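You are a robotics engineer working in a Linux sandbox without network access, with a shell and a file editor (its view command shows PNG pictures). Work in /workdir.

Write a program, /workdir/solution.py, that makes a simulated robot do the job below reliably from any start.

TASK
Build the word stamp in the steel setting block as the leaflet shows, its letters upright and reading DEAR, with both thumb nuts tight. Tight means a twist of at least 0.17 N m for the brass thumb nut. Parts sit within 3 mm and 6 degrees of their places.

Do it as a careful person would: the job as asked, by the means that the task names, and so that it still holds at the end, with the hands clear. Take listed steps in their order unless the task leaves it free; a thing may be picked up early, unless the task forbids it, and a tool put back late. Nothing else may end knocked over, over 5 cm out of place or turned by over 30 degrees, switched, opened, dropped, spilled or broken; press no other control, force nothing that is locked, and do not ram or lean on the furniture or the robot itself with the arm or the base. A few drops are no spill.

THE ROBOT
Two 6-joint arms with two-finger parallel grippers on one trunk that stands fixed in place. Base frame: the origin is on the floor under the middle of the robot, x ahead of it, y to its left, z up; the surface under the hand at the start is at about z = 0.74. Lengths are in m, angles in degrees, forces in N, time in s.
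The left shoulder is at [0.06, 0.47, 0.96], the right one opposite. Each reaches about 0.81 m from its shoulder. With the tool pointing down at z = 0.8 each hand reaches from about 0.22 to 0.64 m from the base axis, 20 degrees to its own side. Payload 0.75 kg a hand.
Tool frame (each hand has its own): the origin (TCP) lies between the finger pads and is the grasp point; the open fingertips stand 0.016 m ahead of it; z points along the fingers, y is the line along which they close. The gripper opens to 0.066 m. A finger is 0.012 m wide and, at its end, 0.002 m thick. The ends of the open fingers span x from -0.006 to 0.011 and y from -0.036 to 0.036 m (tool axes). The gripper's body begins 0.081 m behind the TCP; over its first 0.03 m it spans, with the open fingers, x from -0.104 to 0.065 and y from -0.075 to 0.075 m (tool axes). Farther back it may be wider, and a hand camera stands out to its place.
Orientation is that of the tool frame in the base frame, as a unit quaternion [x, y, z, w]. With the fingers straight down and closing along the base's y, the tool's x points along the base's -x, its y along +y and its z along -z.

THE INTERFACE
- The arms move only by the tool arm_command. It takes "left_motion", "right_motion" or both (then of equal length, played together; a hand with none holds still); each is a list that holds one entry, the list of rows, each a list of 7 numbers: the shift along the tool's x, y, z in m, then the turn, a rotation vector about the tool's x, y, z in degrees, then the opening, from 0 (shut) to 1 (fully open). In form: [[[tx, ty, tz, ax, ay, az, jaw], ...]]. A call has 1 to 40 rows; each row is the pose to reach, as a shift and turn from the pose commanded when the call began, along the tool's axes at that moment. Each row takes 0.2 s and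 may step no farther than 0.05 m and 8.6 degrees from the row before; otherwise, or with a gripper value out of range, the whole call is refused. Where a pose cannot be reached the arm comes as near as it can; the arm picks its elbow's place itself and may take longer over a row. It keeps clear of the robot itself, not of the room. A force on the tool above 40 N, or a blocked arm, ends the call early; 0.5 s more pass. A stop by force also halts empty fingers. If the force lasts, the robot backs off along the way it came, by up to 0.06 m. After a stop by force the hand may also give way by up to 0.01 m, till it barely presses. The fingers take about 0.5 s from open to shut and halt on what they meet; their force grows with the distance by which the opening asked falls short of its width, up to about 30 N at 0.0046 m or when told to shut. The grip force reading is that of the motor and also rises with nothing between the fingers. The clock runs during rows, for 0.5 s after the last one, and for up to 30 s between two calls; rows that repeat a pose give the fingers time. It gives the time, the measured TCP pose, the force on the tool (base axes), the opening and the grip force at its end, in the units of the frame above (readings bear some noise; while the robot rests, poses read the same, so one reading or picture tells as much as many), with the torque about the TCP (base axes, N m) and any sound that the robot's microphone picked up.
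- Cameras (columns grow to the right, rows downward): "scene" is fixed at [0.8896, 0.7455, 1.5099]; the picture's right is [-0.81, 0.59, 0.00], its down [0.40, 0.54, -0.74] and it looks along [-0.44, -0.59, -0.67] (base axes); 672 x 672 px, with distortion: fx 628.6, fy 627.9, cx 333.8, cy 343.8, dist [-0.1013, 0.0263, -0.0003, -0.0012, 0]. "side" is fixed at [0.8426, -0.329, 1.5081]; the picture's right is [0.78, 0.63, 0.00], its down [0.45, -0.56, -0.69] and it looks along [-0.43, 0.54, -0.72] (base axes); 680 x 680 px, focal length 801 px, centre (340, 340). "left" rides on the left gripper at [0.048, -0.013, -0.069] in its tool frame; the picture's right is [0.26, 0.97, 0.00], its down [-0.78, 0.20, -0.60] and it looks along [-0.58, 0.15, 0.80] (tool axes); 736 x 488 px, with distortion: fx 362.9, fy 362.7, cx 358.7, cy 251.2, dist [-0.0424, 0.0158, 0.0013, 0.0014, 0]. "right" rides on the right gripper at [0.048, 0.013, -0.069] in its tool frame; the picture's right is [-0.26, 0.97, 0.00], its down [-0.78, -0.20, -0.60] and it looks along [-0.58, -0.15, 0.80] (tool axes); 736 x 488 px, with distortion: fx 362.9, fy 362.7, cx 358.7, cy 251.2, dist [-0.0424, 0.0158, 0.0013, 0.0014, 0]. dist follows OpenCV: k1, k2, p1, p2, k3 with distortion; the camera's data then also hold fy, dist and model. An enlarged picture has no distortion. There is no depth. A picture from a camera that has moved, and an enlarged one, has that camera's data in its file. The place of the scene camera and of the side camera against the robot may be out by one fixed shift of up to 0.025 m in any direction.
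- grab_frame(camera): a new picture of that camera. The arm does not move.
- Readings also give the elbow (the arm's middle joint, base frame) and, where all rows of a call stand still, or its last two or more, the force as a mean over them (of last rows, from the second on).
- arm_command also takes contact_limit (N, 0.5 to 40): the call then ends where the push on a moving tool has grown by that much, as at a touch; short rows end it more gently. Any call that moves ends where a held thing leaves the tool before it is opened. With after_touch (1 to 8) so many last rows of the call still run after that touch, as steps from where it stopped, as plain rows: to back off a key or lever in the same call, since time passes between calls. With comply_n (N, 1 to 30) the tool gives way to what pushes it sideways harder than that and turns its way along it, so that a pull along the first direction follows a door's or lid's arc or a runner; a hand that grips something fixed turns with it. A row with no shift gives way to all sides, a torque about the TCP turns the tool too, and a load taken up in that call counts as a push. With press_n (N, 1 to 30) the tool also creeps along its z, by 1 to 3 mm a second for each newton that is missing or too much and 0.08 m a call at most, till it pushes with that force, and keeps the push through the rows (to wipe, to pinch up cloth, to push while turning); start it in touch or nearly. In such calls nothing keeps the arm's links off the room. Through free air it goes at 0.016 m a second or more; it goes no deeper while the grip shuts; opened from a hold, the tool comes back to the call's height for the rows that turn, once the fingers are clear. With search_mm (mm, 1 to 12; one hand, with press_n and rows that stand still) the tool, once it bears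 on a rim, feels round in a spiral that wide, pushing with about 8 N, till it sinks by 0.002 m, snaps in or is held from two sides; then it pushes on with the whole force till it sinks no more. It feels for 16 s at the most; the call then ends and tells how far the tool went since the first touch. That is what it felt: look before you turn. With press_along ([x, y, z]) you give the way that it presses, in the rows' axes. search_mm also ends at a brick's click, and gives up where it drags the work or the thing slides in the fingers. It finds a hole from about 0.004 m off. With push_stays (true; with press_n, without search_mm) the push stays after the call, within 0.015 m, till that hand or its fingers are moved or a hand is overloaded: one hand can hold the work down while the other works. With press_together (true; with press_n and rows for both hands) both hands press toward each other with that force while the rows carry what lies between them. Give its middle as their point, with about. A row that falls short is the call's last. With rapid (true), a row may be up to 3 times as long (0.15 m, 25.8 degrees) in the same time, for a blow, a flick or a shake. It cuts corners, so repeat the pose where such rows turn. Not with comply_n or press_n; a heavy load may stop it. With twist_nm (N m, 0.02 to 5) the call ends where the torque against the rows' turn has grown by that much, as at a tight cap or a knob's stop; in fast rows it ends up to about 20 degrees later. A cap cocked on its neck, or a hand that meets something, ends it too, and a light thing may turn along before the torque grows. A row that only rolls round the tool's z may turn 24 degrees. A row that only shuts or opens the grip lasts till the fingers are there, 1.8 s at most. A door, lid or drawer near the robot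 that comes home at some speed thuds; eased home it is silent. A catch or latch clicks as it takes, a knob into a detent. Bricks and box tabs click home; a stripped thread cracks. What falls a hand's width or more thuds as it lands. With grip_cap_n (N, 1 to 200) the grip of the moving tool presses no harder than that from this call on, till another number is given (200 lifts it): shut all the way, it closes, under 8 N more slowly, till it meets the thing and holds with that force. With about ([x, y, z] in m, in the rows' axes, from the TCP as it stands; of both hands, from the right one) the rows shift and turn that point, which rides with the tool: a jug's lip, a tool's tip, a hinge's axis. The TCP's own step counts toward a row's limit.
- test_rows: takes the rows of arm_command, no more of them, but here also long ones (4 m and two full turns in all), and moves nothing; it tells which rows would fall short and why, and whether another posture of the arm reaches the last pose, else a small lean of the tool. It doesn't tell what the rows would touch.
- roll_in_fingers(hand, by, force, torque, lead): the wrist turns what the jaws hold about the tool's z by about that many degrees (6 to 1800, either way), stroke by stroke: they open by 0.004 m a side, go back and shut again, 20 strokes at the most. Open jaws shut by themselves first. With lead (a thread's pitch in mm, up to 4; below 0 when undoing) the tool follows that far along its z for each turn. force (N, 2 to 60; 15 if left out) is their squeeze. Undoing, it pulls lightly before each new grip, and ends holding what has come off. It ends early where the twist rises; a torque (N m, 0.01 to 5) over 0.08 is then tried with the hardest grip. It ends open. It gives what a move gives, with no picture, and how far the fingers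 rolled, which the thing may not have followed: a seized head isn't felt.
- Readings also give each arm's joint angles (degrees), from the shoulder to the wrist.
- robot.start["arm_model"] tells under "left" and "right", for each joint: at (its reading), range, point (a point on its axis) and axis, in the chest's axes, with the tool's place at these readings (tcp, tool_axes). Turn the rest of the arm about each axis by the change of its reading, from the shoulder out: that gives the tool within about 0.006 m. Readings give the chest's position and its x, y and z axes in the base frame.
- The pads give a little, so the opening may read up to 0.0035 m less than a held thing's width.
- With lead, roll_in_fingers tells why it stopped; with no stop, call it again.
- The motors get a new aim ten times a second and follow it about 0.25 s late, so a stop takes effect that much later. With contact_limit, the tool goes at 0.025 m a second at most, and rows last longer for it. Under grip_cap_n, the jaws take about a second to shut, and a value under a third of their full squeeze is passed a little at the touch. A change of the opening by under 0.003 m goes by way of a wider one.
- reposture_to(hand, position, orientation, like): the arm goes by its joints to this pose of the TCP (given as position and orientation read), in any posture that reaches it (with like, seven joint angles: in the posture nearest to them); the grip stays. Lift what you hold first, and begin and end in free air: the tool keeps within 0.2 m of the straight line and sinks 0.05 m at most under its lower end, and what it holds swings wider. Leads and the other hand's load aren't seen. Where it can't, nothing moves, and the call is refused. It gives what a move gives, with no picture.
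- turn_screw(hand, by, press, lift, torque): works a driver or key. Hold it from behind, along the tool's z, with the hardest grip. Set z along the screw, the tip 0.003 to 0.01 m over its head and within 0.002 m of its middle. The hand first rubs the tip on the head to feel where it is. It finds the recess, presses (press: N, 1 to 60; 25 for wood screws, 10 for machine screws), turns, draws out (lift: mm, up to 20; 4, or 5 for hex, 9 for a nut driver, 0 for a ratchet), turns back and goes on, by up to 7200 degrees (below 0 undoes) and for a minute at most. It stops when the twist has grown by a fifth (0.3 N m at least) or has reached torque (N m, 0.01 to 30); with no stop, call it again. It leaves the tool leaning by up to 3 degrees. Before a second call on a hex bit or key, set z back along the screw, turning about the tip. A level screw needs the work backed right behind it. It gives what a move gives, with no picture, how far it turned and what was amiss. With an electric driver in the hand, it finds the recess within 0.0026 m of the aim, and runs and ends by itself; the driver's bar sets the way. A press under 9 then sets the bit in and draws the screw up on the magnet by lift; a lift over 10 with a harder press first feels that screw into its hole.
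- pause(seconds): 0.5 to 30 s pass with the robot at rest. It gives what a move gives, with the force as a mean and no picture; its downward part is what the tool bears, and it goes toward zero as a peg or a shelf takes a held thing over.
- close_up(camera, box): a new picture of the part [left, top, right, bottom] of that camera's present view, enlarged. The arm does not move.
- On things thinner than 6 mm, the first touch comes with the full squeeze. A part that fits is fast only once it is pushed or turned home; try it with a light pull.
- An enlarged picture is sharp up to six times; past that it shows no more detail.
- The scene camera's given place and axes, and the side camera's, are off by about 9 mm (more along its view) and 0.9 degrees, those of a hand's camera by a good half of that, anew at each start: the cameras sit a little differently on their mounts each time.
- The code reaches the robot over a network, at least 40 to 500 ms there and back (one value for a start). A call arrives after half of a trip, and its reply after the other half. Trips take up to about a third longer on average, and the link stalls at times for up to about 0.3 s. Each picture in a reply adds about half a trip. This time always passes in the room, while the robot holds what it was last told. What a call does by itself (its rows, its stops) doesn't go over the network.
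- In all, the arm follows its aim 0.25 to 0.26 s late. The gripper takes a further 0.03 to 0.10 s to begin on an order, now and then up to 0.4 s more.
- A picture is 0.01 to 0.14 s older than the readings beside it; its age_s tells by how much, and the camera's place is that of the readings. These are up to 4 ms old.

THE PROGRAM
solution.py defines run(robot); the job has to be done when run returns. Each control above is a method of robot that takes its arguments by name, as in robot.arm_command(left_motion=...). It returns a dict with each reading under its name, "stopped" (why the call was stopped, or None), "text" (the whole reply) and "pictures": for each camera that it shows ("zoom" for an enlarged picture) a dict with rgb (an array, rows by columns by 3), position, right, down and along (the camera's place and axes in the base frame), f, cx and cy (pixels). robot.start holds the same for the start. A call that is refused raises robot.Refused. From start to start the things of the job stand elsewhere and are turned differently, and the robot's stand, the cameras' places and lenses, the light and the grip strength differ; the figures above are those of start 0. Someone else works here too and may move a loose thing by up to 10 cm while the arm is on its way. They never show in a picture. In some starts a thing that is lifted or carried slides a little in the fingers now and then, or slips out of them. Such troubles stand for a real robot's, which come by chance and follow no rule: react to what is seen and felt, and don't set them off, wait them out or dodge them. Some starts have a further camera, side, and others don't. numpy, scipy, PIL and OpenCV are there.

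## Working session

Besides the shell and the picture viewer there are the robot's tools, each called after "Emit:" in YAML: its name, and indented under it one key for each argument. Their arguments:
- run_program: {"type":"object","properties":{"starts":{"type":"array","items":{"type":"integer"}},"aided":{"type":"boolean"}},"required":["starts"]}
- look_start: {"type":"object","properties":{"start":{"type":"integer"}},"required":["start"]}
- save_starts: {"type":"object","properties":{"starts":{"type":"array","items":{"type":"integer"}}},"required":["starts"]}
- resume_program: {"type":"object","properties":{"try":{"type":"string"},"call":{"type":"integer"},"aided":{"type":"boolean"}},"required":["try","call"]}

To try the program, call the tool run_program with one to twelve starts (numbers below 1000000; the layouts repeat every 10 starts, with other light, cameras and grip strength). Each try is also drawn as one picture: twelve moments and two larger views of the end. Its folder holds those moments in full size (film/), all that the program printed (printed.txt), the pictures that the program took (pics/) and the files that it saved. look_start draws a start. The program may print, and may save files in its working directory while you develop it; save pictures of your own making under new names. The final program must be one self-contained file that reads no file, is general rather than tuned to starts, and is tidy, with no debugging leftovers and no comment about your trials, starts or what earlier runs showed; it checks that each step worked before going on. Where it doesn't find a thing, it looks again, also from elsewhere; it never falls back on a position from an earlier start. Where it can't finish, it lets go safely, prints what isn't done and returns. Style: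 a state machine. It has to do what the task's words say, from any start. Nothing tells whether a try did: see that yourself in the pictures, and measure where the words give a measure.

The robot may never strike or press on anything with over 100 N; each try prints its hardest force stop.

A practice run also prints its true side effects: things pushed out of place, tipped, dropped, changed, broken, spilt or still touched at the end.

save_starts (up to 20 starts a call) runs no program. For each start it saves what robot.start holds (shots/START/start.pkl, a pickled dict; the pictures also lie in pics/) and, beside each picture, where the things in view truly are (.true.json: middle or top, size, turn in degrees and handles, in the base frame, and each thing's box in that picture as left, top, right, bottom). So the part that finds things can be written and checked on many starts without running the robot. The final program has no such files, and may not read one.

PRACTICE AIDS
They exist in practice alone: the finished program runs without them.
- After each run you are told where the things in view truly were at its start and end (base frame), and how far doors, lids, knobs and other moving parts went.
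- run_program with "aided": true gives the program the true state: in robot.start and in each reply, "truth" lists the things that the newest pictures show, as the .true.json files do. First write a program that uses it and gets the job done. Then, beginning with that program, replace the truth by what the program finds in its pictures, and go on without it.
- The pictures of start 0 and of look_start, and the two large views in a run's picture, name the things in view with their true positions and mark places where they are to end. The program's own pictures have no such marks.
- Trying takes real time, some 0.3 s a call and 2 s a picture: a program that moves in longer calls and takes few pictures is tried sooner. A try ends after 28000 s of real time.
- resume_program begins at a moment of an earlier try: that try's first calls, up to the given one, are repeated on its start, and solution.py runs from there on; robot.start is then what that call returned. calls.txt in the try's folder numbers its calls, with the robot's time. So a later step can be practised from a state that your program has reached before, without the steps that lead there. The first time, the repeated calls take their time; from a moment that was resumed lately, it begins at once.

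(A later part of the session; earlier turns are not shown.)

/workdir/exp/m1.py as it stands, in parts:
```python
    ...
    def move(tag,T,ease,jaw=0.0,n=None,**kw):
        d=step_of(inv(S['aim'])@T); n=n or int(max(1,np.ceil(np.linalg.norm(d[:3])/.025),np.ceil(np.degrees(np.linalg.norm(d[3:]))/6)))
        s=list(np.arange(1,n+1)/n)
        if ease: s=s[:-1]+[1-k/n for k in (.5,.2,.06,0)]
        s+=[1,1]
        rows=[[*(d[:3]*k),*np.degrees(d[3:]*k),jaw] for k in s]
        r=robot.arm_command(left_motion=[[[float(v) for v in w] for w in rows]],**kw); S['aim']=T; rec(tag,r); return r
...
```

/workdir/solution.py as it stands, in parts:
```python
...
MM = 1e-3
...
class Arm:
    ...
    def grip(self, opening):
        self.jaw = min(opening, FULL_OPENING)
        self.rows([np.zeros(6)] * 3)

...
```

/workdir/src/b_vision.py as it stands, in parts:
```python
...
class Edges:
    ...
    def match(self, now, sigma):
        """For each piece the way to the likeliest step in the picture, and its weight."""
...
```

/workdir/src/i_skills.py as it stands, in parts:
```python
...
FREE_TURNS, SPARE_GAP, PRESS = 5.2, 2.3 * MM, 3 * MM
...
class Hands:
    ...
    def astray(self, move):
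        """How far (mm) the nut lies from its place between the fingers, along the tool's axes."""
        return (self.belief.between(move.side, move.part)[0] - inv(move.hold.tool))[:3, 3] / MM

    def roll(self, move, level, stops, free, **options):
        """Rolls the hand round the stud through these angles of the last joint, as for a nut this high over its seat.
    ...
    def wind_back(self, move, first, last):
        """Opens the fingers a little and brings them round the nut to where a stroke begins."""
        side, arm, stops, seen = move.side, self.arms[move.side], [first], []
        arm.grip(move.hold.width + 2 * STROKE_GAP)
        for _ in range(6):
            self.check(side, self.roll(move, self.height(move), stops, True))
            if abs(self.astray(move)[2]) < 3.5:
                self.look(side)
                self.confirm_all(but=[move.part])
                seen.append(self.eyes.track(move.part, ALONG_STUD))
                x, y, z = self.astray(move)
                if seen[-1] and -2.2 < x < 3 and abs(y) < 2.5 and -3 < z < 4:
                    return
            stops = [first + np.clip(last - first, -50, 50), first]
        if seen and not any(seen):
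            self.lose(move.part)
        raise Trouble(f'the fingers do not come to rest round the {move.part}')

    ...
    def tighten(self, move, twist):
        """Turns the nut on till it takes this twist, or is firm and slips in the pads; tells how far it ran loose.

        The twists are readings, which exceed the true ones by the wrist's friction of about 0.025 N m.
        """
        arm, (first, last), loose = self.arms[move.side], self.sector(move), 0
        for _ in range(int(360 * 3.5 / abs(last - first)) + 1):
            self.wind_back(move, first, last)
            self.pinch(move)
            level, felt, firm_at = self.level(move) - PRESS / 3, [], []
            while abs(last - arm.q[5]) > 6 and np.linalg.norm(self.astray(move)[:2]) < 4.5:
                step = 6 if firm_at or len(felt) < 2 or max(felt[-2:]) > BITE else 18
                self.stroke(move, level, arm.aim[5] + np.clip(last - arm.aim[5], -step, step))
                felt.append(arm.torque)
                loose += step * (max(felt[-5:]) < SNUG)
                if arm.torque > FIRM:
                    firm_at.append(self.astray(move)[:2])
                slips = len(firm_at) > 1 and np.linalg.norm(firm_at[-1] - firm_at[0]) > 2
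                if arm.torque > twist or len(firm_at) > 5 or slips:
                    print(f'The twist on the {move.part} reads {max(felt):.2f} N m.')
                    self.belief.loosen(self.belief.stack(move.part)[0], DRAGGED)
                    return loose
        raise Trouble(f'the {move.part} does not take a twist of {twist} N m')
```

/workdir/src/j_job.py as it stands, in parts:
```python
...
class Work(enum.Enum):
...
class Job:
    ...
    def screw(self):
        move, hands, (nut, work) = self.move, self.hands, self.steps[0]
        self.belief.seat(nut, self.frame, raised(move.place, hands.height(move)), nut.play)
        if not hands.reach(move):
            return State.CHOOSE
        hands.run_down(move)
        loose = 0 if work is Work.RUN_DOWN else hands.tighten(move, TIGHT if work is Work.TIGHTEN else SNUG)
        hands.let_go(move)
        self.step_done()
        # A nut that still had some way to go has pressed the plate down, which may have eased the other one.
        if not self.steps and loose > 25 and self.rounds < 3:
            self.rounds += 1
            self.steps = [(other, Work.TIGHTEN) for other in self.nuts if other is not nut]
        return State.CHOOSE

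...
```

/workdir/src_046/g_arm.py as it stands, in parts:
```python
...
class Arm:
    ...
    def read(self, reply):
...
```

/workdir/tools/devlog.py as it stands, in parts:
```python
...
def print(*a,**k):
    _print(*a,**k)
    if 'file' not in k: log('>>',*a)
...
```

```bash
cd /workdir; cat tools/tq.py; python tools/tq.py runs/045_start15[89] runs/045_start16[02-7] runs/043_start* runs/042_start* 2>&1 | cut -c1-330 | grep -v "^$" | head -150
```

```text
"""tq.py runs: torque sequences of the stepwise turning"""
import sys,re
for run in sys.argv[1:]:
    print(run); out=''; q=None; w=''
    for l in open(run+'/log.txt'):
        m=re.match(r'\s+#(\d+).* w (\S+) g (\S+)',l)
        if m: w=m[2]; g=m[3]; n=m[1]
        m=re.match(r'== SCREW (\w+) nut',l)
        if m: out+='\n  %s #%s'%(m[1],n)
        m=re.match(r'\s+roll(\*?) q5 (\S+) twist (\S+) T (\S+).*astray \[(.*?)\]',l)
        if m:
            if m[1] and q is not None:
                d=abs(float(m[2])-q); a=[float(v) for v in m[5].split()]
                if d<30: out+=' %s%.0f'%('' if d<9 else '>',float(m[4])*100)
                else: out+=' <%.0f:%.0f>'%(d,float(m[4])*100)
                last=a
            q=float(m[2])
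        m=re.match(r'\s+wound h (\S+)',l)
        if m: out+=' |h%.1f'%float(m[1])
        if 'tightened to' in l: out+='  = '+l.strip()[13:]+' g'+g+' astray %s'%last
        if l.startswith('!!') and out: out+=' '+l.strip()[11:40]
    print(out[1:])
runs/045_start158
  first #380 |h6.8 <320:3> |h5.8 <319:4> |h3.3 <35:-1> |h3.3 <320:8> |h2.6 <320:1> |h2.2 <320:4> |h2.1 <238:3> <90:-3>
  second #465 |h5.6 <320:0> |h5.0 <320:2> |h4.3 <320:6> |h3.5 <320:2> |h2.7 <320:4> |h1.9 <272:3> |h1.2 5 -2 >8 >6 >4 >3 >8 >2 >3 >2 >-1 >3 >2 >5 >10 >26  = 0.14 loose 246 g33 astray [-1.1, -0.4, -0.6]
  first #530 |h1.5 7 7 >7 >8 >8 >4 >5 >2 >2 >1 >4 >7 >3 >6 >8 >15 6 11 7 5 >10 >13 |h0.7 15 14 18 20 21 18 16 5 20 27 27 25 32  = 0.27 loose 312 g32 astray [-1.3, -0.2, -0.6]
  second #585 |h0.3 25 20 8 17 31  = 0.27 loose 6 g33 astray [0.7, 0.6, 1.1]
runs/045_start159
  first #348 |h5.8 <320:5> |h4.8 <320:3> |h4.1 <320:8> |h3.2 <319:5> |h2.5 <319:7> <290:-5>
  second #437 |h5.9 <310:6> |h5.4 <310:6> |h4.5 <310:11> |h3.6 <310:8> |h2.8 <310:6> |h2.1 <301:10> |h1.3 2 3 >7 >5 >5 >9 >-1 >6 >3 >-0 >3 >6 >-2 >8 >-0 >1 >6 >20  = 0.14 loose 282 g22 astray [0.8, 0.1, -0.0]
  first #504 |h2.3 5 5 >7 >4 >5 >4 >6 >1 >4 >1 >2 >6 >3 >6 >7 >4 >8 >9 >7 10 |h1.4 7 10 >12 10 14 18 11 5 2 >20 25 26 30  = 0.27 loose 390 g21 astray [0.6, -0.5, 1.1]
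  second #557 |h1.0 17 12 9 23 25 15 12 11 18 25 20 12 16 7 13 27  = 0.27 loose 42 g20 astray [0.4, 0.1, -1.1]
  first #592 |h1.0 7 21 23 19 17 11 14 23 19 13 14 4 19 25 16 14 9 2 >12 10 2 14 25 17 15 8 14 25  = 0.27 loose 96 g21 astray [-0.2, -0.1, 0.8]
  second #639 |h0.6 15 12 13 24 17 16 10 10 >15 5 9 >14 6 9 >14 4 7 >11 8 12 26 14 12 10 24  = 0.27 loose 144 g21 astray [2.8, -0.3, 1.6]
  first #685 |h0.8 16 10 14 26 17 15 10 11 29  = 0.27 loose 18 g21 astray [-1.9, -0.1, 1.8]
runs/045_start160
  first #353 |h5.7 <309:2> |h4.8 <309:2> |h4.0 <309:1> |h3.0 <309:4> |h2.1 <309:5> |h1.2 <204:2> the right arm was stopped: st <105:3>
  second #473 |h6.6 <159:2> |h6.2 <159:3> |h5.7 <159:4> |h5.2 <159:5> |h4.8 <160:8> |h4.3 <159:3> |h3.9 <159:6> |h3.4 <160:6> |h3.0 <159:6> |h2.5 <160:2> |h2.0 <159:8> |h1.6 5 -3 >7 >2 >1 >8 >10 >6 >-1 >10 4 |h1.1 5 5 >1 >-1 >4 >3 >1 >4 >4 >6 -0 |h0.7 -1 -3 >4 >6 >3 >3 >9 >6 >16  = 0.14 loose 468 g26 astray [-1.6, -0.6, 0.8]
  first #588 |h1.3 6 10 >9 >10 9 8 >14 9 12 12 15 14 9 17 13 14 17 22 20 20 26 22 27  = 0.27 loose 102 g27 astray [-0.6, 0.4, -0.5]
  second #627 |h0.5 22 36  = 0.27 loose 0 g27 astray [0.3, -0.2, 0.6]
runs/045_start162
  first #545 |h6.4 <330:3> |h5.7 <330:-0> |h4.9 <329:5> |h4.1 <329:3> |h3.2 <330:8> |h2.3 <183:2> <140:5>
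  second #646 |h5.9 <320:4> |h5.4 <320:2> |h4.4 <320:7> |h3.3 <320:2> |h2.3 <320:8> |h1.3 <60:6> |h1.2 4 4 >0 >4 >2 >2 >3 >6 >5 >2 >-2 >5 >9 >8 >19  = 0.14 loose 228 g27 astray [0.5, -0.3, -0.8]
  first #710 |h2.2 6 6 >2 >5 >10 >6 >3 >7 >5 >3 >5 >8 >4 >5 >6 >8 >8 >12 11 16 16 18 18 |h1.2 18 22 30  = 0.27 loose 306 g27 astray [-0.2, 0.3, -0.4]
  second #757 |h0.8 27 28  = 0.27 loose 0 g27 astray [-0.9, 0.2, 2.6]
runs/045_start163
  first #369 |h6.1 <309:4> |h5.5 <309:6> |h4.8 <309:4> |h4.0 <309:4> |h3.1 <309:6> |h2.2 <294:4> >-1
  second #470 |h6.7 <310:4> |h5.8 <310:7> |h4.9 <310:2> |h3.8 <309:6> |h3.0 <310:2> |h2.1 <310:6> |h1.6 2 7 >5 >4 >4 >2 >2 >1 >4 >2 >4 >2 >4 >-1 >5 >6 >9 >23  = 0.14 loose 282 g26 astray [-0.1, -0.2, -2.4]
  first #539 |h1.3 6 2 >6 >6 >9 >7 >4 >5 >7 >5 >4 >4 >6 >4 >11 10 7 >5 >13 7 9 >12 |h0.6 15 11 16 14 17 15 13 21 22 23 23 26 26  = 0.27 loose 342 g26 astray [0.7, 0.6, -0.6]
  second #595 |h1.0 26 12 12 14 31  = 0.27 loose 12 g25 astray [-0.0, 0.0, -2.7]
runs/045_start164
  first #326 |h5.6 <309:2> |h4.7 <310:4> |h4.0 <310:8> |h3.3 <94:-6> |h3.0 <310:5> |h2.1 <309:7> 6
  second #425 |h6.6 <319:6> |h5.6 <320:2> |h5.0 <320:4> |h4.3 <319:1> |h3.4 <319:6> |h2.5 <70:4> |h2.4 4 6 >3 >6 >6 >2 >5 >2 >-1 >5 >0 >3 >4 >6 >18  = 0.14 loose 228 g28 astray [-0.5, -0.7, 0.3]
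  first #488 |h1.4 6 8 >3 >4 >4 >1 >1 >2 >5 >4 >2 >3 >7 >12 11 14 9 16 20 16 19 22 22 10 7 20 26 24 |h0.9 15 24 27  = 0.27 loose 252 g28 astray [-1.1, -0.1, -0.8]
  second #542 |h2.1 18 36  = 0.27 loose 0 g28 astray [-0.9, -0.0, 2.5]
runs/045_start165
  first #362 |h6.4 <320:3> |h5.3 <320:5> |h4.3 <320:5> |h3.4 <320:5> |h1.1 <320:6> |h0.4 <163:1> <152:7>
  second #457 |h5.7 <310:7> |h5.0 <310:5> |h4.3 <310:2> |h3.9 <310:6> |h3.1 <309:6> |h2.0 <262:4> |h1.6 4 0 >4 >2 >6 >5 >4 >3 >-1 >0 >-2 >5 >11 -3 1 >2 >8 >8 >5 >14  = 0.14 loose 294 g32 astray [-0.4, -0.8, -1.4]
  first #527 |h1.2 6 6 >4 >1 >5 >8 >-0 >1 >6 >5 >3 >2 >6 >4 >6 >10 >11 9 6 >6 >12 |h0.6 6 16 17 18 21 21 28  = 0.27 loose 336 g33 astray [-0.3, 0.3, -0.2]
  second #579 |h0.6 13 27 34  = 0.27 loose 6 g33 astray [-0.6, 0.4, 0.1]
runs/045_start167
  first #358 |h6.0 <320:6> |h5.1 <320:5> |h4.1 <320:5> |h3.1 <320:4> |h2.5 <319:6> |h1.8 <132:4> <127:6>
  second #435 |h6.3 <310:6> |h5.7 <309:3> |h4.7 <309:7> |h3.6 <309:5> |h2.7 <309:3> |h1.7 <264:5> |h0.9 5 3 >1 >7 >-2 >0 >1 >6 >1 >0 >4 >4 >4 >4 >4 >6 >3 >5 >5 |h0.1 -2 2 >6 >3 >15  = 0.14 loose 366 g32 astray [0.8, 0.1, -1.1]
  first #515 |h1.5 3 7 >6 >6 >0 >3 >6 >3 >4 >5 >4 >7 >12 10 10 10 6 >19 24 22 23 23 26 30  = 0.27 loose 234 g33 astray [-0.2, 0.4, -1.9]
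  second #555 |h0.3 11 36  = 0.27 loose 6 g33 astray [-0.3, 0.1, 1.8]
runs/043_start146
  first #304 |h5.6 <329:6> |h4.8 <330:2> |h4.0 <330:5> |h3.0 <330:2> |h2.2 <330:4> |h1.2 <193:1> <120:7>
  second #401 |h5.8 <311:1> |h4.9 <311:2> |h4.0 <47:-5> |h3.9 <310:9> |h3.0 <310:4> |h2.2 <310:4> |h1.3 <236:3> |h0.7 5 4 >5 >2 >7 >8 >-1 >11 -1 -5 >4 >4 >0 >1 >4 >11 13 14  = 0.14 loose 246 g24 astray [0.7, -0.3, 1.1]
  first #476 |h1.4 6 7 >3 >3 >2 >2 >5 >1 >3 >7 >4 >5 >5 >4 >6 >6 >10 >8 >6 >10 |h0.6 7 13 12 19 21 21 26 31  = 0.27 loose 354 g24 astray [-1.0, -0.4, 0.4]
  second #523 |h0.4 12 6 25 29  = 0.27 loose 12 g24 astray [-0.2, 0.1, 0.2]
runs/043_start147
runs/043_start148
runs/043_start149
  first #316 |h6.0 <320:3> |h5.5 <320:5> |h4.6 <320:6> |h3.8 <320:6> |h3.0 <320:7> |h2.4 <113:-2> <83:-6>
  second #423 |h6.5 <310:6> |h6.0 <310:5> |h5.2 <310:5> |h4.5 <310:5> |h3.6 <310:6> |h2.7 <310:5> |h1.8 8 5 >7 >6 >1 >-2 >5 >7 >0 >2 >3 >5 >2 >2 >1 >4 >10 12 8 10 >23  = 0.14 loose 300 g32 astray [-0.6, -0.8, 0.4]
  first #493 |h2.1 7 7 >3 >7 >6 >-1 >4 >3 >3 >4 >4 >4 >6 >6 >6 >6 >11 13 12 11 11 15 |h1.4 5 16 16 19 21 23 26 31  = 0.27 loose 312 g33 astray [-0.7, 0.1, -1.3]
  second #546 |h1.1 11 32  = 0.27 loose 6 g33 astray [-0.6, 0.1, -0.3]
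runs/043_start150
  first #412 |h6.6 <310:-1> |h6.0 <309:1> |h5.2 <309:6> |h4.2 <309:3> |h3.5 <309:2> |h2.8 <283:4> <31:2>
  second #490 |h6.2 <160:3> |h5.8 <159:6> |h5.4 <160:1> |h4.9 <159:10> |h4.5 <159:5> |h4.1 <160:8> |h3.7 <160:6> |h3.4 <159:1> |h3.0 <159:8> |h2.5 <160:5> |h2.2 <160:5> |h1.8 4 4 >3 >1 >-0 >2 >1 >3 >8 >4 4 |h1.4 2 5 >3 >1 >6 >3 >3 >3 >5 >6 10 |h1.0 5 2 >2 >7 >2 >-0 >3 >8 >18  = 0.14 loose 468 g33 astray [0.7, -0.7, 0.9]
  first #604 |h1.8 4 1 >10 >12 7 11 8 10 11 12 12 13 20 15 16 14 19 20 22 23 22 25 25  = 0.27 loose 96 g33 astray [0.6, 0.2, -2.4]
  second #647 |h0.7 18 9 29  = 0.27 loose 6 g33 astray [0.4, -0.1, -0.9]
runs/043_start151
  first #357 |h6.2 <320:3> |h5.4 <320:7> |h4.5 <320:8> |h3.7 <319:2> |h2.8 <320:2> |h1.8 <155:3> <164:4>
  second #436 |h5.8 <319:2> |h4.7 <319:7> |h3.7 <320:2> |h2.8 <319:6> |h2.1 <319:4> |h1.3 <143:3> |h0.9 6 3 >4 >4 >1 >1 >3 >4 >-2 >4 >2 >2 >2 >3 >7 >9 >14  = 0.14 loose 264 g33 astray [-0.2, 0.0, -1.0]
  first #500 |h1.6 8 3 >6 >3 >4 >4 >7 >8 >6 >11 2 4 >4 >1 >6 >9 >9 >11 8 10 10 15 10 15 12 |h0.4 10 16 15 22 24 23 28  = 0.27 loose 312 g33 astray [1.2, 0.0, -0.0]
  second #552 |h0.6 18 34  = 0.27 loose 0 g33 astray [0.5, 0.4, 1.0]
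runs/043_start152
  first #357 |h6.0 <320:8> |h5.1 <320:3> |h4.1 <319:3> |h3.5 <320:3> |h2.6 <320:5> |h1.5 <62:4> -4
  second #456 |h6.7 <329:2> |h6.0 <329:6> |h5.3 <329:5> |h4.5 <329:2> |h3.6 <329:3> |h2.8 <163:2> |h2.5 2 3 >4 >4 >6 >8 >4 >3 >2 >7 >1 >4 >3 >6 >6 >1 >3 >-1 >5 >9 |h1.7 4 7 >11 16  = 0.14 loose 366 g26 astray [0.7, -0.4, 3.4]
  first #534 |h1.7 11 6 5 >6 >8 >4 >5 >6 >3 >2 >9 >10 10 10 3 12 12 14 14 17 16 18 22 21 22 26 21 9 25  = 0.27 loose 216 g26 astray [-0.6, -0.0, 0.8]
  second #580 |h1.7 18 36  = 0.27 loose 0 g26 astray [0.2, -0.1, 2.7]
runs/043_start153
  first #367 |h5.9 <319:2> |h5.0 <319:5> |h3.8 <319:5> |h2.8 <320:6> |h1.8 <273:4> <268:2>
  second #463 |h6.4 <320:6> |h5.7 <319:8> |h4.8 <319:6> |h3.9 <319:8> |h2.9 <320:3> |h2.0 <253:4> |h1.4 3 4 >4 >4 >4 >4 >5 >3 >3 >2 >-0 >5 >2 >2 >3 >1 >1 >3 >4 6 |h0.6 5 1 >5 >0 >7 >11 5 14 14 19  = 0.14 loose 438 g33 astray [0.6, -0.1, -0.6]
  first #547 |h1.6 13 7 7 >14 7 3 >19 15 12 14 15 17 17 18 20 18 19 22 25 24 23 26  = 0.27 loose 36 g34 astray [0.2, -0.1, 3.0]
  second #586 |h0.1 29  = 0.27 loose 0 g33 astray [-0.1, 0.1, 0.1]
runs/043_start154
  first #428 |h6.3 <319:4> |h5.5 <319:8> |h4.7 <319:6> |h4.0 <319:6> |h3.0 <319:8> |h2.1 <273:6> the right arm was stopped: st <38:2>
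  second #547 |h5.9 <320:5> |h5.0 <320:8> |h4.1 <320:1> |h3.3 <320:3> |h1.7 <273:5> |h1.2 6 5 >0 >6 >2 >-2 >4 >4 >3 >-2 >4 >5 >3 >0 >8 >-1 >2 >2 >3 |h0.4 -0 1 >6 >18  = 0.14 loose 348 g33 astray [-0.3, -0.4, -1.0]
  first #617 |h1.9 6 2 >5 >1 >6 >-1 >4 >7 >7 >3 >4 >9 >3 >10 15 20 13 18 19 24 23 28  = 0.27 loose 234 g33 astray [-2.2, -0.1, 1.6]
  second #656 |h0.7 39  = 0.27 loose 0 g33 astray [-1.2, 0.4, 1.7]
runs/043_start155
  first #329 |h6.4 <330:6> |h5.5 <330:6> |h4.9 <330:5> |h4.1 <330:4> |h4.3 <330:8> |h3.1 <301:4> >5
  second #414 |h6.1 <310:5> |h5.3 <310:6> |h4.5 <310:6> |h3.6 <310:6> |h2.8 <310:1> |h1.9 <173:8> |h1.4 -2 -2 >4 >9 >5 >6 >5 >3 >5 >-1 >2 >3 >3 >0 >3 >6 >9 >10 >12 |h0.5 12 14 16  = 0.14 loose 330 g33 astray [-0.4, 0.0, 1.4]
  first #488 |h2.0 4 10 11 11 14 13 12 14 9 15 8 16 9 19 12 21 18 16 18 18 19 23 20 20 28  = 0.27 loose 72 g33 astray [-0.7, 0.2, 1.6]
  second #530 |h0.6 32  = 0.27 loose 0 g34 astray [-0.7, -0.2, 0.8] the left arm was stopped: it 
runs/043_start156
  first #318 |h6.4 <330:3> |h5.6 <329:0> |h4.6 <329:4> |h3.5 <329:4> |h2.5 <330:4> |h1.5 <204:-1> the right arm was stopped: st <108:-3>
  second #437 |h6.1 <310:5> |h5.2 <309:4> |h4.3 >-4 |h4.3 <91:1> |h4.0 2 -0 >7 >4 >6 >5 >2 >6 >3 >7 >2 >7 >7 >1 >4 >9 >12 6 4 >7 |h3.2 5 -3 >-1 >9 >10 >6 >2 >5 >6 >-4 >4 >-0 >0 >-1 >5 >3 >7 >7 |h2.4 -2 9 >5 >6 >8 >3 >8 >5 >4 >2 >4 >7 >3 >0 >5 >11 3 7 >5 >3 |h1.5 2 -1 >7 >1 >1 >2 >6 >1 >1 >6 >5 >1 >3 >-2 >2 >6 >12 5 4 >5 |h0.7 1 
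  first #578 |h1.7 4 2 >4 >3 >3 >3 >2 >2 >3 >4 >3 >2 >6 >5 >4 >5 >8 >7 >13 |h0.8 14 12 18 22 22 26 17 9 27 31  = 0.27 loose 336 g33 astray [-0.8, -0.6, 0.5]
  second #625 |h0.5 21 22 21 10 32  = 0.27 loose 6 g34 astray [0.1, 0.4, 0.4]
runs/043_start157
  first #339 |h6.3 <320:6> |h5.6 <320:5> |h4.7 <320:-1> |h3.9 <320:7> |h3.0 <320:4> |h2.1 <263:7> <256:8>
  second #415 |h5.8 <309:5> |h5.0 <309:4> |h4.3 <309:5> |h3.5 <309:2> |h2.8 <309:7> |h2.0 4 3 >1 >2 >4 >6 >3 >1 >4 >2 >2 >1 >1 >6 >4 >3 >7 >3 |h1.1 7 5 >1 >6 >5 >3 >5 >8 >18  = 0.14 loose 420 g33 astray [0.3, -0.8, 3.0]
  first #488 |h1.7 3 3 >11 5 6 >4 >4 >5 >8 >1 >5 >6 >8 >12 12 9 13 12 16 16 2 18 21 25 24 28  = 0.27 loose 234 g34 astray [-0.5, -0.2, 0.9]
  second #531 |h0.8 16 8 20 30  = 0.27 loose 6 g33 astray [-0.9, -0.3, -3.0]
runs/042_start134
  first #358 |h6.0 <310:9> |h5.2 <310:1> |h4.5 <310:4> |h3.1 <310:1> |h2.1 <310:10> |h1.2 <173:8> <90:-1>
  second #457 |h6.3 <179:3> |h5.9 <179:6> |h5.5 <179:5> |h5.1 <180:4> |h4.6 <179:2> |h4.1 <179:5> |h3.7 <180:1> |h1.6 <180:7> |h1.3 <180:3> |h2.5 <167:0> |h1.8 -0 3 >4 >0 >-1 >5 >5 >5 >5 >2 >6 3 |h1.3 1 4 >6 >1 >4 >3 >10 >3 >2 >10 13 10 16  = 0.14 loose 360 g29 astray [0.9, -0.7, 3.4]
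  first #566 |h1.0 3 10 >4 >2 >7 >-0 >3 >4 >0 >4 >5 >6 >9 >19 11 13 25 27 27 26 27 20  = 0.27 loose 222 g29 astray [1.2, -0.0, -0.5]
  second #606 the setting block is not wher
  second #614 |h-0.5 10 32  = 0.27 loose 6 g28 astray [1.6, 1.3, -1.8]
runs/042_start135
  first #288 |h6.8 <320:6> the fingers do not come to re
  first #320 |h5.0 <319:10> |h4.2 <320:4> |h3.3 <319:5> |h2.5 <320:8> |h1.6 <202:2> <108:1>
  second #425 |h5.8 <310:6> |h5.0 <310:1> the fingers do not come to re
  second #465 |h4.1 <310:4> |h3.2 <310:1> the fingers do not come to re
  second #502 the fingers do not come to re
  second #527 the fingers do not come to re
  second #552 |h2.7 <319:5> the fingers do not come to re
  second #586 |h1.8 <183:4> |h1.2 -0 1 >3 >4 >0 >4 >4 >3 >1 >1 >7 >1 >1 >2 >2 >5 >2 >3 >5 >11 |h0.5 17  = 0.14 loose 336 g24 astray [0.4, -1.1, 2.6]
  first #640 the fingers do not come to re
runs/042_start136
  first #312 |h6.5 <330:6> |h5.7 <329:8> |h4.8 <330:3> |h3.9 <330:4> |h2.9 <330:4> |h1.8 <173:2> <142:8>
  second #421 |h6.2 <310:2> |h5.3 <311:7> |h4.3 <310:9> |h3.5 <310:4> |h2.5 <310:3> |h1.8 <102:10> the fingers do not come to re
  second #477 |h1.7 2 7 >3 >3 >2 >1 >-1 >3 >-1 >-0 >1 >3 >-1 >0 >7 >6 >19  = 0.14 loose 264 g24 astray [-1.1, -1.0, 1.3]
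  first #513 |h1.3 7 2 >2 >6 >6 >4 >1 >2 >5 >6 >3 >-0 >2 >5 >10 >8 >6 >14 9 13 |h0.5 5 11 16 14 17 21 25 25 27  = 0.27 loose 306 g25 astray [0.7, 0.8, 2.1]
  second #572 |h1.1 16 15 16 30  = 0.27 loose 0 g25 astray [-0.3, 1.0, 0.5]
runs/042_start137
  first #386 |h6.6 <319:2> |h5.9 <320:3> the fingers do not come to re
  first #418 the fingers do not come to re
  first #441 |h5.3 <320:4> |h4.5 <320:2> the fingers do not come to re
  first #475 |h2.5 <320:0> |h2.4 <273:5> <273:4>
  second #539 |h6.3 <310:8> |h5.5 <309:3> |h3.0 <310:6> |h3.3 <310:4> |h2.3 <310:4> |h1.3 <64:6> |h1.1 1 3 >3 >4 >5 >3 >3 >1 >4 >5 >-2 >4 >3 >3 >1 >7 >-0 >3 2 |h0.5 5 4 >4 >8 >16  = 0.14 loose 366 g32 astray [-1.8, -0.5, -0.7]
  first #619 |h1.7 1 1 >5 >3 >4 >6 >3 >2 >6 >4 >7 >2 >6 >5 >4 >8 >15 8 10 11 12 16 18 18 |h1.1 11 5 18 24 22 27  = 0.27 loose 300 g31 astray [0.8, 0.6, 0.4]
  second #671 |h0.8 26 27  = 0.27 loose 0 g31 astray [-0.0, -0.5, -2.7]
runs/042_start138
  first #387 |h6.5 <320:3> |h5.7 <320:5> the fingers do not come to re
  first #427 |h5.3 <319:4> |h4.4 <320:1> |h3.5 <319:6> |h2.6 <252:2> <65:8>
  second #505 |h5.3 <320:6> |h4.6 <320:9> |h3.8 <320:10> |h2.9 <320:4> |h1.9 <263:2> |h1.3 2 9 >8 >2 >1 >6 >7 >2 >0 >3 >3 >1 >1 >2 >10 11 13 20  = 0.14 loose 258 g30 astray [2.1, -1.8, -0.5]
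  first #579 |h1.8 4 4 >2 >5 >6 >7 >3 >4 >1 >4 >2 >6 >-1 >-1 >4 >6 >10 >11 12 11 13 10 |h0.9 6 14 7 12 14 17 17 14 20 18 21 23 15 10 26 26 23  = 0.27 loose 366 g30 astray [1.8, 0.1, 1.1]
  second #648 |h0.6 14 5 11 33  = 0.27 loose 12 g30 astray [0.7, 1.2, 0.7]
runs/042_start139
  first #363 |h7.8 <319:3> |h7.0 <320:7> |h6.2 <320:8> |h5.2 <320:6> |h4.1 <320:4> the fingers do not come to re
  first #426 the fingers do not come to re
  first #453 |h3.3 <320:6> 4
  second #530 |h6.0 <310:8> |h5.1 <310:3> |h4.6 <310:7> |h4.0 <310:4> |h3.3 <310:4> |h2.6 <115:6> the fingers do not come to re
  second #601 |h2.2 9 6 >4 >8 >4 >8 >2 >0 >2 >-0 >-0 >5 >-2 >6 >4 >3 >4 >2 |h1.4 4 10 >9 >4 >4 >7 >15  = 0.14 loose 384 g24 astray [1.4, -0.4, 1.0]
  first #647 |h2.1 8 5 >10 >12 11 15 8 15 13 15 14 21 15 21 24 17 20 18 21 24 28  = 0.27 loose 72 g24 astray [-0.5, -1.7, 0.4]
  second #687 |h1.1 9 27  = 0.27 loose 6 g24 astray [1.3, 2.0, 0.3]
runs/042_start140
  first #427 |h5.7 <310:4> |h4.8 <310:4> |h3.0 <309:2> |h2.2 <310:5> |h1.6 <310:4> |h1.0 <194:2> <119:7>
  second #537 |h6.5 <149:3> |h6.1 <149:10> |h5.7 <149:5> |h5.2 <150:5> |h4.6 <149:3> |h4.2 <150:9> |h3.7 <149:6> |h3.2 <149:5> |h2.8 <149:8> |h2.3 <150:-0> |h1.8 <149:6> |h1.4 <150:8> |h0.9 2 2 >8 >2 >3 >5 >8 >4 >7 >5 |h0.5 3 4 >2 >2 >10 -1 4 >9 >3 >5 >9 |h0.0 3 1 >2 >4 >1 >4 >8 >11 6 -1 >8 |h-0.3 6 17  = 0.14 loose 462 g25 astr
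  first #662 |h1.1 9 6 >13 12 11 12 2 3 >6 >5 >16 20 18 18 20 2 4 >24 27  = 0.27 loose 108 g25 astray [-0.8, -0.1, -3.5]
  second #711 |h-0.1 27  = 0.27 loose 0 g26 astray [1.3, -0.1, 0.4]
runs/042_start141
  first #351 |h6.8 <319:2> |h6.0 <319:4> |h4.9 <319:1> |h4.0 <320:2> |h3.4 <320:3> |h2.8 <245:4> <70:2> the hand was pushed off the s
  second #453 the fingers do not come to re <112:-2>
  second #523 |h6.6 <319:2> |h5.6 <320:5> |h4.7 <319:1> |h3.7 <319:8> |h2.5 <319:7> |h2.0 <185:4> |h1.6 5 3 >2 >9 >4 >1 >9 >10 >7 >2 >-2 >1 >1 >0 >9 >19  = 0.14 loose 246 g32 astray [-0.5, -1.2, -2.3]
  first #599 |h2.0 5 5 >5 >4 >4 >3 >4 >8 >1 >4 >5 >5 >6 >6 >6 >3 >6 >9 >6 12 |h1.3 7 4 >14 10 17 14 12 16 14 17 16 24 31  = 0.27 loose 366 g32 astray [-1.0, -0.3, 0.5]
  second #653 |h1.3 30  = 0.27 loose 0 g32 astray [0.1, 1.5, -1.6]
```

```bash
cd /workdir; cat > /tmp/z.py <<'E'
import sys,re,glob,numpy as np
rows=[]
for run in sorted(glob.glob('runs/04[2357]_start*')):
    try: L=open(run+'/log.txt').read().split('\n')
    except: continue
    seq=[];q=None;nut=None
    for l in L:
        m=re.match(r'== SCREW (\w+) nut',l)
        if m: nut=m[1]; seq=[]
        m=re.match(r'\s+roll(\*?) q5 (\S+) twist (\S+) T (\S+) Fz (\S+) h (\S+).*astray \[(.*?)\]',l)
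        if m:
            if m[1] and q is not None and abs(float(m[2])-q)<30:
                a=[float(v) for v in m[7].split()]; seq.append((abs(float(m[2])-q),float(m[4]),float(m[6]),a[2],np.hypot(*a[:2]),float(m[5])))
            q=float(m[2])
        if 'tightened to' in l and seq:
            rest=np.cumsum([s[0] for s in seq][::-1])[::-1]
            kind='N2' if '0.14' in l else 'N1' if rest[0]>150 and nut=='first' else None
            for s,r in zip(seq,rest):
                if kind and r>(60 if kind=='N2' else 130): rows.append((kind,run,*s[1:],r))
            seq=[]
for kind in('N2','N1'):
    R=np.array([r[2:] for r in rows if r[0]==kind]); print(kind,len(R))
    for lo,hi in((-9,-3),(-3,-2),(-2,-1),(-1,0),(0,1),(1,2),(2,9)):
        s=R[(R[:,2]>=lo)&(R[:,2]<hi)]
        if len(s): print('  z',lo,hi,len(s),'T mean %.3f sd %.3f max %.3f  Fz %.1f'%(s[:,0].mean(),s[:,0].std(),s[:,0].max(),s[:,4].mean()))
import collections
for r in rows:
    if r[2]>.16: print(r[0],r[1][5:],np.round(r[2:],2))
E
python /tmp/z.py
```

```text
N2 720
  z -3 -2 54 T mean 0.034 sd 0.020 max 0.088  Fz 2.6
  z -2 -1 135 T mean 0.028 sd 0.027 max 0.109  Fz 3.2
  z -1 0 147 T mean 0.030 sd 0.026 max 0.092  Fz 2.4
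  z 0 1 219 T mean 0.037 sd 0.030 max 0.121  Fz 1.7
  z 1 2 97 T mean 0.036 sd 0.028 max 0.124  Fz 1.8
  z 2 9 68 T mean 0.035 sd 0.022 max 0.099  Fz 2.2
N1 466
  z -9 -3 21 T mean 0.102 sd 0.055 max 0.215  Fz 2.6
  z -3 -2 26 T mean 0.079 sd 0.041 max 0.214  Fz 2.8
  z -2 -1 40 T mean 0.039 sd 0.021 max 0.081  Fz 2.0
  z -1 0 35 T mean 0.038 sd 0.022 max 0.101  Fz 2.4
  z 0 1 174 T mean 0.049 sd 0.028 max 0.211  Fz 1.6
  z 1 2 148 T mean 0.049 sd 0.035 max 0.227  Fz 1.1
  z 2 9 22 T mean 0.053 sd 0.036 max 0.144  Fz -0.6
N1 045_start159 [  0.21   0.97   0.9    0.8   -1.   166.  ]
N1 045_start159 [  0.23   0.96   1.1    0.61   0.   161.  ]
N1 045_start159 [  0.19   0.94   1.1    0.41  -0.   155.  ]
N1 045_start159 [  0.17   0.92   1.1    0.22   0.   149.  ]
N1 045_start159 [  0.23   0.87   1.     1.73   2.   131.  ]
N1 047_start170 [ 1.80e-01  1.24e+00 -3.40e+00  6.40e-01  1.00e+00  2.23e+02]
N1 047_start170 [  0.2    1.16  -3.3    0.5   -1.   194.  ]
N1 047_start170 [  0.22   1.14  -3.7    0.5    5.   188.  ]
N1 047_start170 [  0.21   1.08  -2.5    0.72  -2.   164.  ]
```

```bash
cd /workdir; awk -F' ' '{print $1,$2,$4}' runs/046_start170/calls.txt | tail -120 | awk '{printf "%s:%s:%s ", $1,$2,substr($3,1,1)} END{print ""}' | fold -w 200; ls runs/046_start170/pics | grep png | tail -14 | tr '\n' ' '
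```

```text
523:1067.0:g 524:1069.2:a 525:1072.4:a 526:1074.7:a 527:1077.5:a 528:1077.5:g 529:1079.7:a 530:1082.3:a 531:1084.4:a 532:1086.6:a 533:1086.7:g 534:1088.9:a 535:1090.3:a 536:1091.7:a 537:1093.1:a 538:1
094.5:a 539:1096.0:a 540:1097.3:a 541:1098.9:a 542:1100.3:a 543:1101.7:a 544:1103.1:a 545:1105.7:a 546:1108.5:a 547:1108.6:g 548:1110.6:a 549:1112.0:a 550:1113.4:a 551:1114.8:a 552:1116.4:a 553:1117.9
:a 554:1119.3:a 555:1120.7:a 556:1122.1:a 557:1123.5:a 558:1124.9:a 559:1127.6:a 560:1130.4:a 561:1130.5:g 562:1132.7:a 563:1134.1:a 564:1135.5:a 565:1136.9:a 566:1138.3:a 567:1139.7:a 568:1141.1:a 56
9:1142.5:a 570:1143.9:a 571:1145.3:a 572:1146.5:a 573:1147.7:a 574:1149.7:a 575:1151.1:a 576:1151.9:r 577:1160.6:a 578:1160.7:g 579:1163.4:a 580:1163.5:g 581:1165.8:a 582:1167.2:a 583:1168.5:a 584:117
1.3:a 585:1173.7:a 586:1173.8:g 587:1175.9:a 588:1177.3:a 589:1178.7:a 590:1180.1:a 591:1181.5:a 592:1182.8:a 593:1184.3:a 594:1185.7:a 595:1187.1:a 596:1188.6:a 597:1190.0:a 598:1191.3:a 599:1192.8:a
 600:1194.2:a 601:1195.6:a 602:1197.0:a 603:1198.4:a 604:1199.8:a 605:1201.2:a 606:1202.6:a 607:1204.0:a 608:1205.4:a 609:1206.8:a 610:1208.2:a 611:1209.6:a 612:1211.0:a 613:1212.4:a 614:1213.6:a 615:
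1215.0:a 616:1217.0:a 617:1218.4:a 618:1219.2:r 619:1222.6:a 620:1222.7:g 621:1225.5:a 622:1225.7:g 623:1227.9:a 624:1229.3:a 625:1230.7:a 626:1232.1:a 627:1233.5:a 628:1234.9:a 629:1236.2:a 630:1237.
8:a 631:1237.8:g 632:1240.0:a 633:1241.5:a 634:1243.0:a 635:1244.4:a 636:1245.6:a 637:1247.0:a 638:1249.0:a 639:1250.3:a 640:1251.2:r 641:1251.2:g 642:1261.2:a 
565_left.png 570_left.png 575_left.png 580_left.png 585_left.png 600_left.png 614_left.png 632_left.png 634_left.png 640_left.png 675_left.png 677_left.png 686_left.png 696_left.png 
```

```bash
cd /workdir
python - <<'E'
import re,glob,numpy as np
Z=[];n=[]
for run in sorted(glob.glob('runs/04[57]_start*')):
    try: L=open(run+'/log.txt').read()
    except: continue
    Z+=[float(m.split()[2]) for m in re.findall(r'wound h .*?astray \[(.*?)\]',L)]
    k=0
    for l in L.split('\n'):
        if re.match(r'\s+roll q5',l): k+=1
        if 'wound' in l: n.append(k); k=0
Z=np.array(Z); print(len(Z),Z.mean(),Z.std(),[(t,(Z<t).mean().round(3)) for t in(-2.5,-2,-1.5,-1)],np.bincount(n))
E
```

```text
287 0.02473867595818817 1.168987106453571 [(-2.5, np.float64(0.01)), (-2, np.float64(0.049)), (-1.5, np.float64(0.091)), (-1, np.float64(0.185))] [  0 268  16   3]
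```

```bash
cd /workdir; python - <<'E'
def sub(f,a,b):
    s=open(f).read(); assert s.count(a)==1,(f,a,s.count(a)); open(f,'w').write(s.replace(a,b))
f='src/i_skills.py'
sub(f,"abs(y) < 2.5 and -3 < z < 4:","abs(y) < 2.5 and -2.2 < z < 4:")
sub(f,"""            level, felt, firm_at = self.level(move) - PRESS / 3, [], []
""","""            # Fingers that sit deep are pressed no deeper, lest they rub on the plate.
            press = np.clip((self.astray(move)[2] + 1.5) * MM, 0, PRESS / 3)
            level, felt, firm_at = self.level(move) - press, [], []
""")
f='src/j_job.py'
sub(f,"""        # A nut that still had some way to go has pressed the plate down, which may have eased the other one.
        if not self.steps and loose > 25 and self.rounds < 3:
            self.rounds += 1
            self.steps = [(other, Work.TIGHTEN) for other in self.nuts if other is not nut]
""","""        # A nut that still had some way to go may have eased the other one, or merely met a rough spot.
        # So each has to take the twist at once, from a fresh grip.
        if work is Work.TIGHTEN and (loose > 25 or not self.rounds) and self.rounds < 4:
            self.rounds += 1
            self.steps = [(each, Work.TIGHTEN) for each in sorted(self.nuts, key=lambda each: each is nut)]
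""")
sub('src/i_skills.py',"""print(f'The twist on the {move.part} reads {max(felt):.2f} N m.')""","""print(f'The twist on the {move.part} reads {max(felt):.2f} N m, after {loose} loose degrees.')""")
E
awk 'length>120{print FILENAME": "FNR": "length}' src/*.py; python tools/build.py z; python exp/t_fake.py 0 2>&1 | tail -7; sed -n '/def tighten/,/does not take/p' solution.py
```

```text
2308 lines
   set_down first nut right lean 1 t520
   screw first nut left lean 1 t597
   screw second nut left lean 1 t740
   screw first nut left lean 1 t859
   screw second nut left lean 1 t918
   screw first nut left lean 1 t948
layout 0 calls 474 sim 985 cpu 14 stretch 568 drawn [-14.49  12.61   0.  ]
    def tighten(self, move, twist):
        """Turns the nut on till it takes this twist, or is firm and slips in the pads; tells how far it ran loose.

        The twists are readings, which exceed the true ones by the wrist's friction of about 0.025 N m.
        """
        arm, (first, last), loose = self.arms[move.side], self.sector(move), 0
        for _ in range(int(360 * 3.5 / abs(last - first)) + 1):
            self.wind_back(move, first, last)
            self.pinch(move)
            # Fingers that sit deep are pressed no deeper, lest they rub on the plate.
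            press = np.clip((self.astray(move)[2] + 1.5) * MM, 0, PRESS / 3)
            level, felt, firm_at = self.level(move) - press, [], []
            while abs(last - arm.q[5]) > 6 and np.linalg.norm(self.astray(move)[:2]) < 4.5:
                step = 6 if firm_at or len(felt) < 2 or max(felt[-2:]) > BITE else 18
                self.stroke(move, level, arm.aim[5] + np.clip(last - arm.aim[5], -step, step))
                felt.append(arm.torque)
                loose += step * (max(felt[-5:]) < SNUG)
                if arm.torque > FIRM:
                    firm_at.append(self.astray(move)[:2])
                slips = len(firm_at) > 1 and np.linalg.norm(firm_at[-1] - firm_at[0]) > 2
                if arm.torque > twist or len(firm_at) > 5 or slips:
                    print(f'The twist on the {move.part} reads {max(felt):.2f} N m, after {loose} loose degrees.')
                    self.belief.loosen(self.belief.stack(move.part)[0], DRAGGED)
                    return loose
        raise Trouble(f'the {move.part} does not take a twist of {twist} N m')
```

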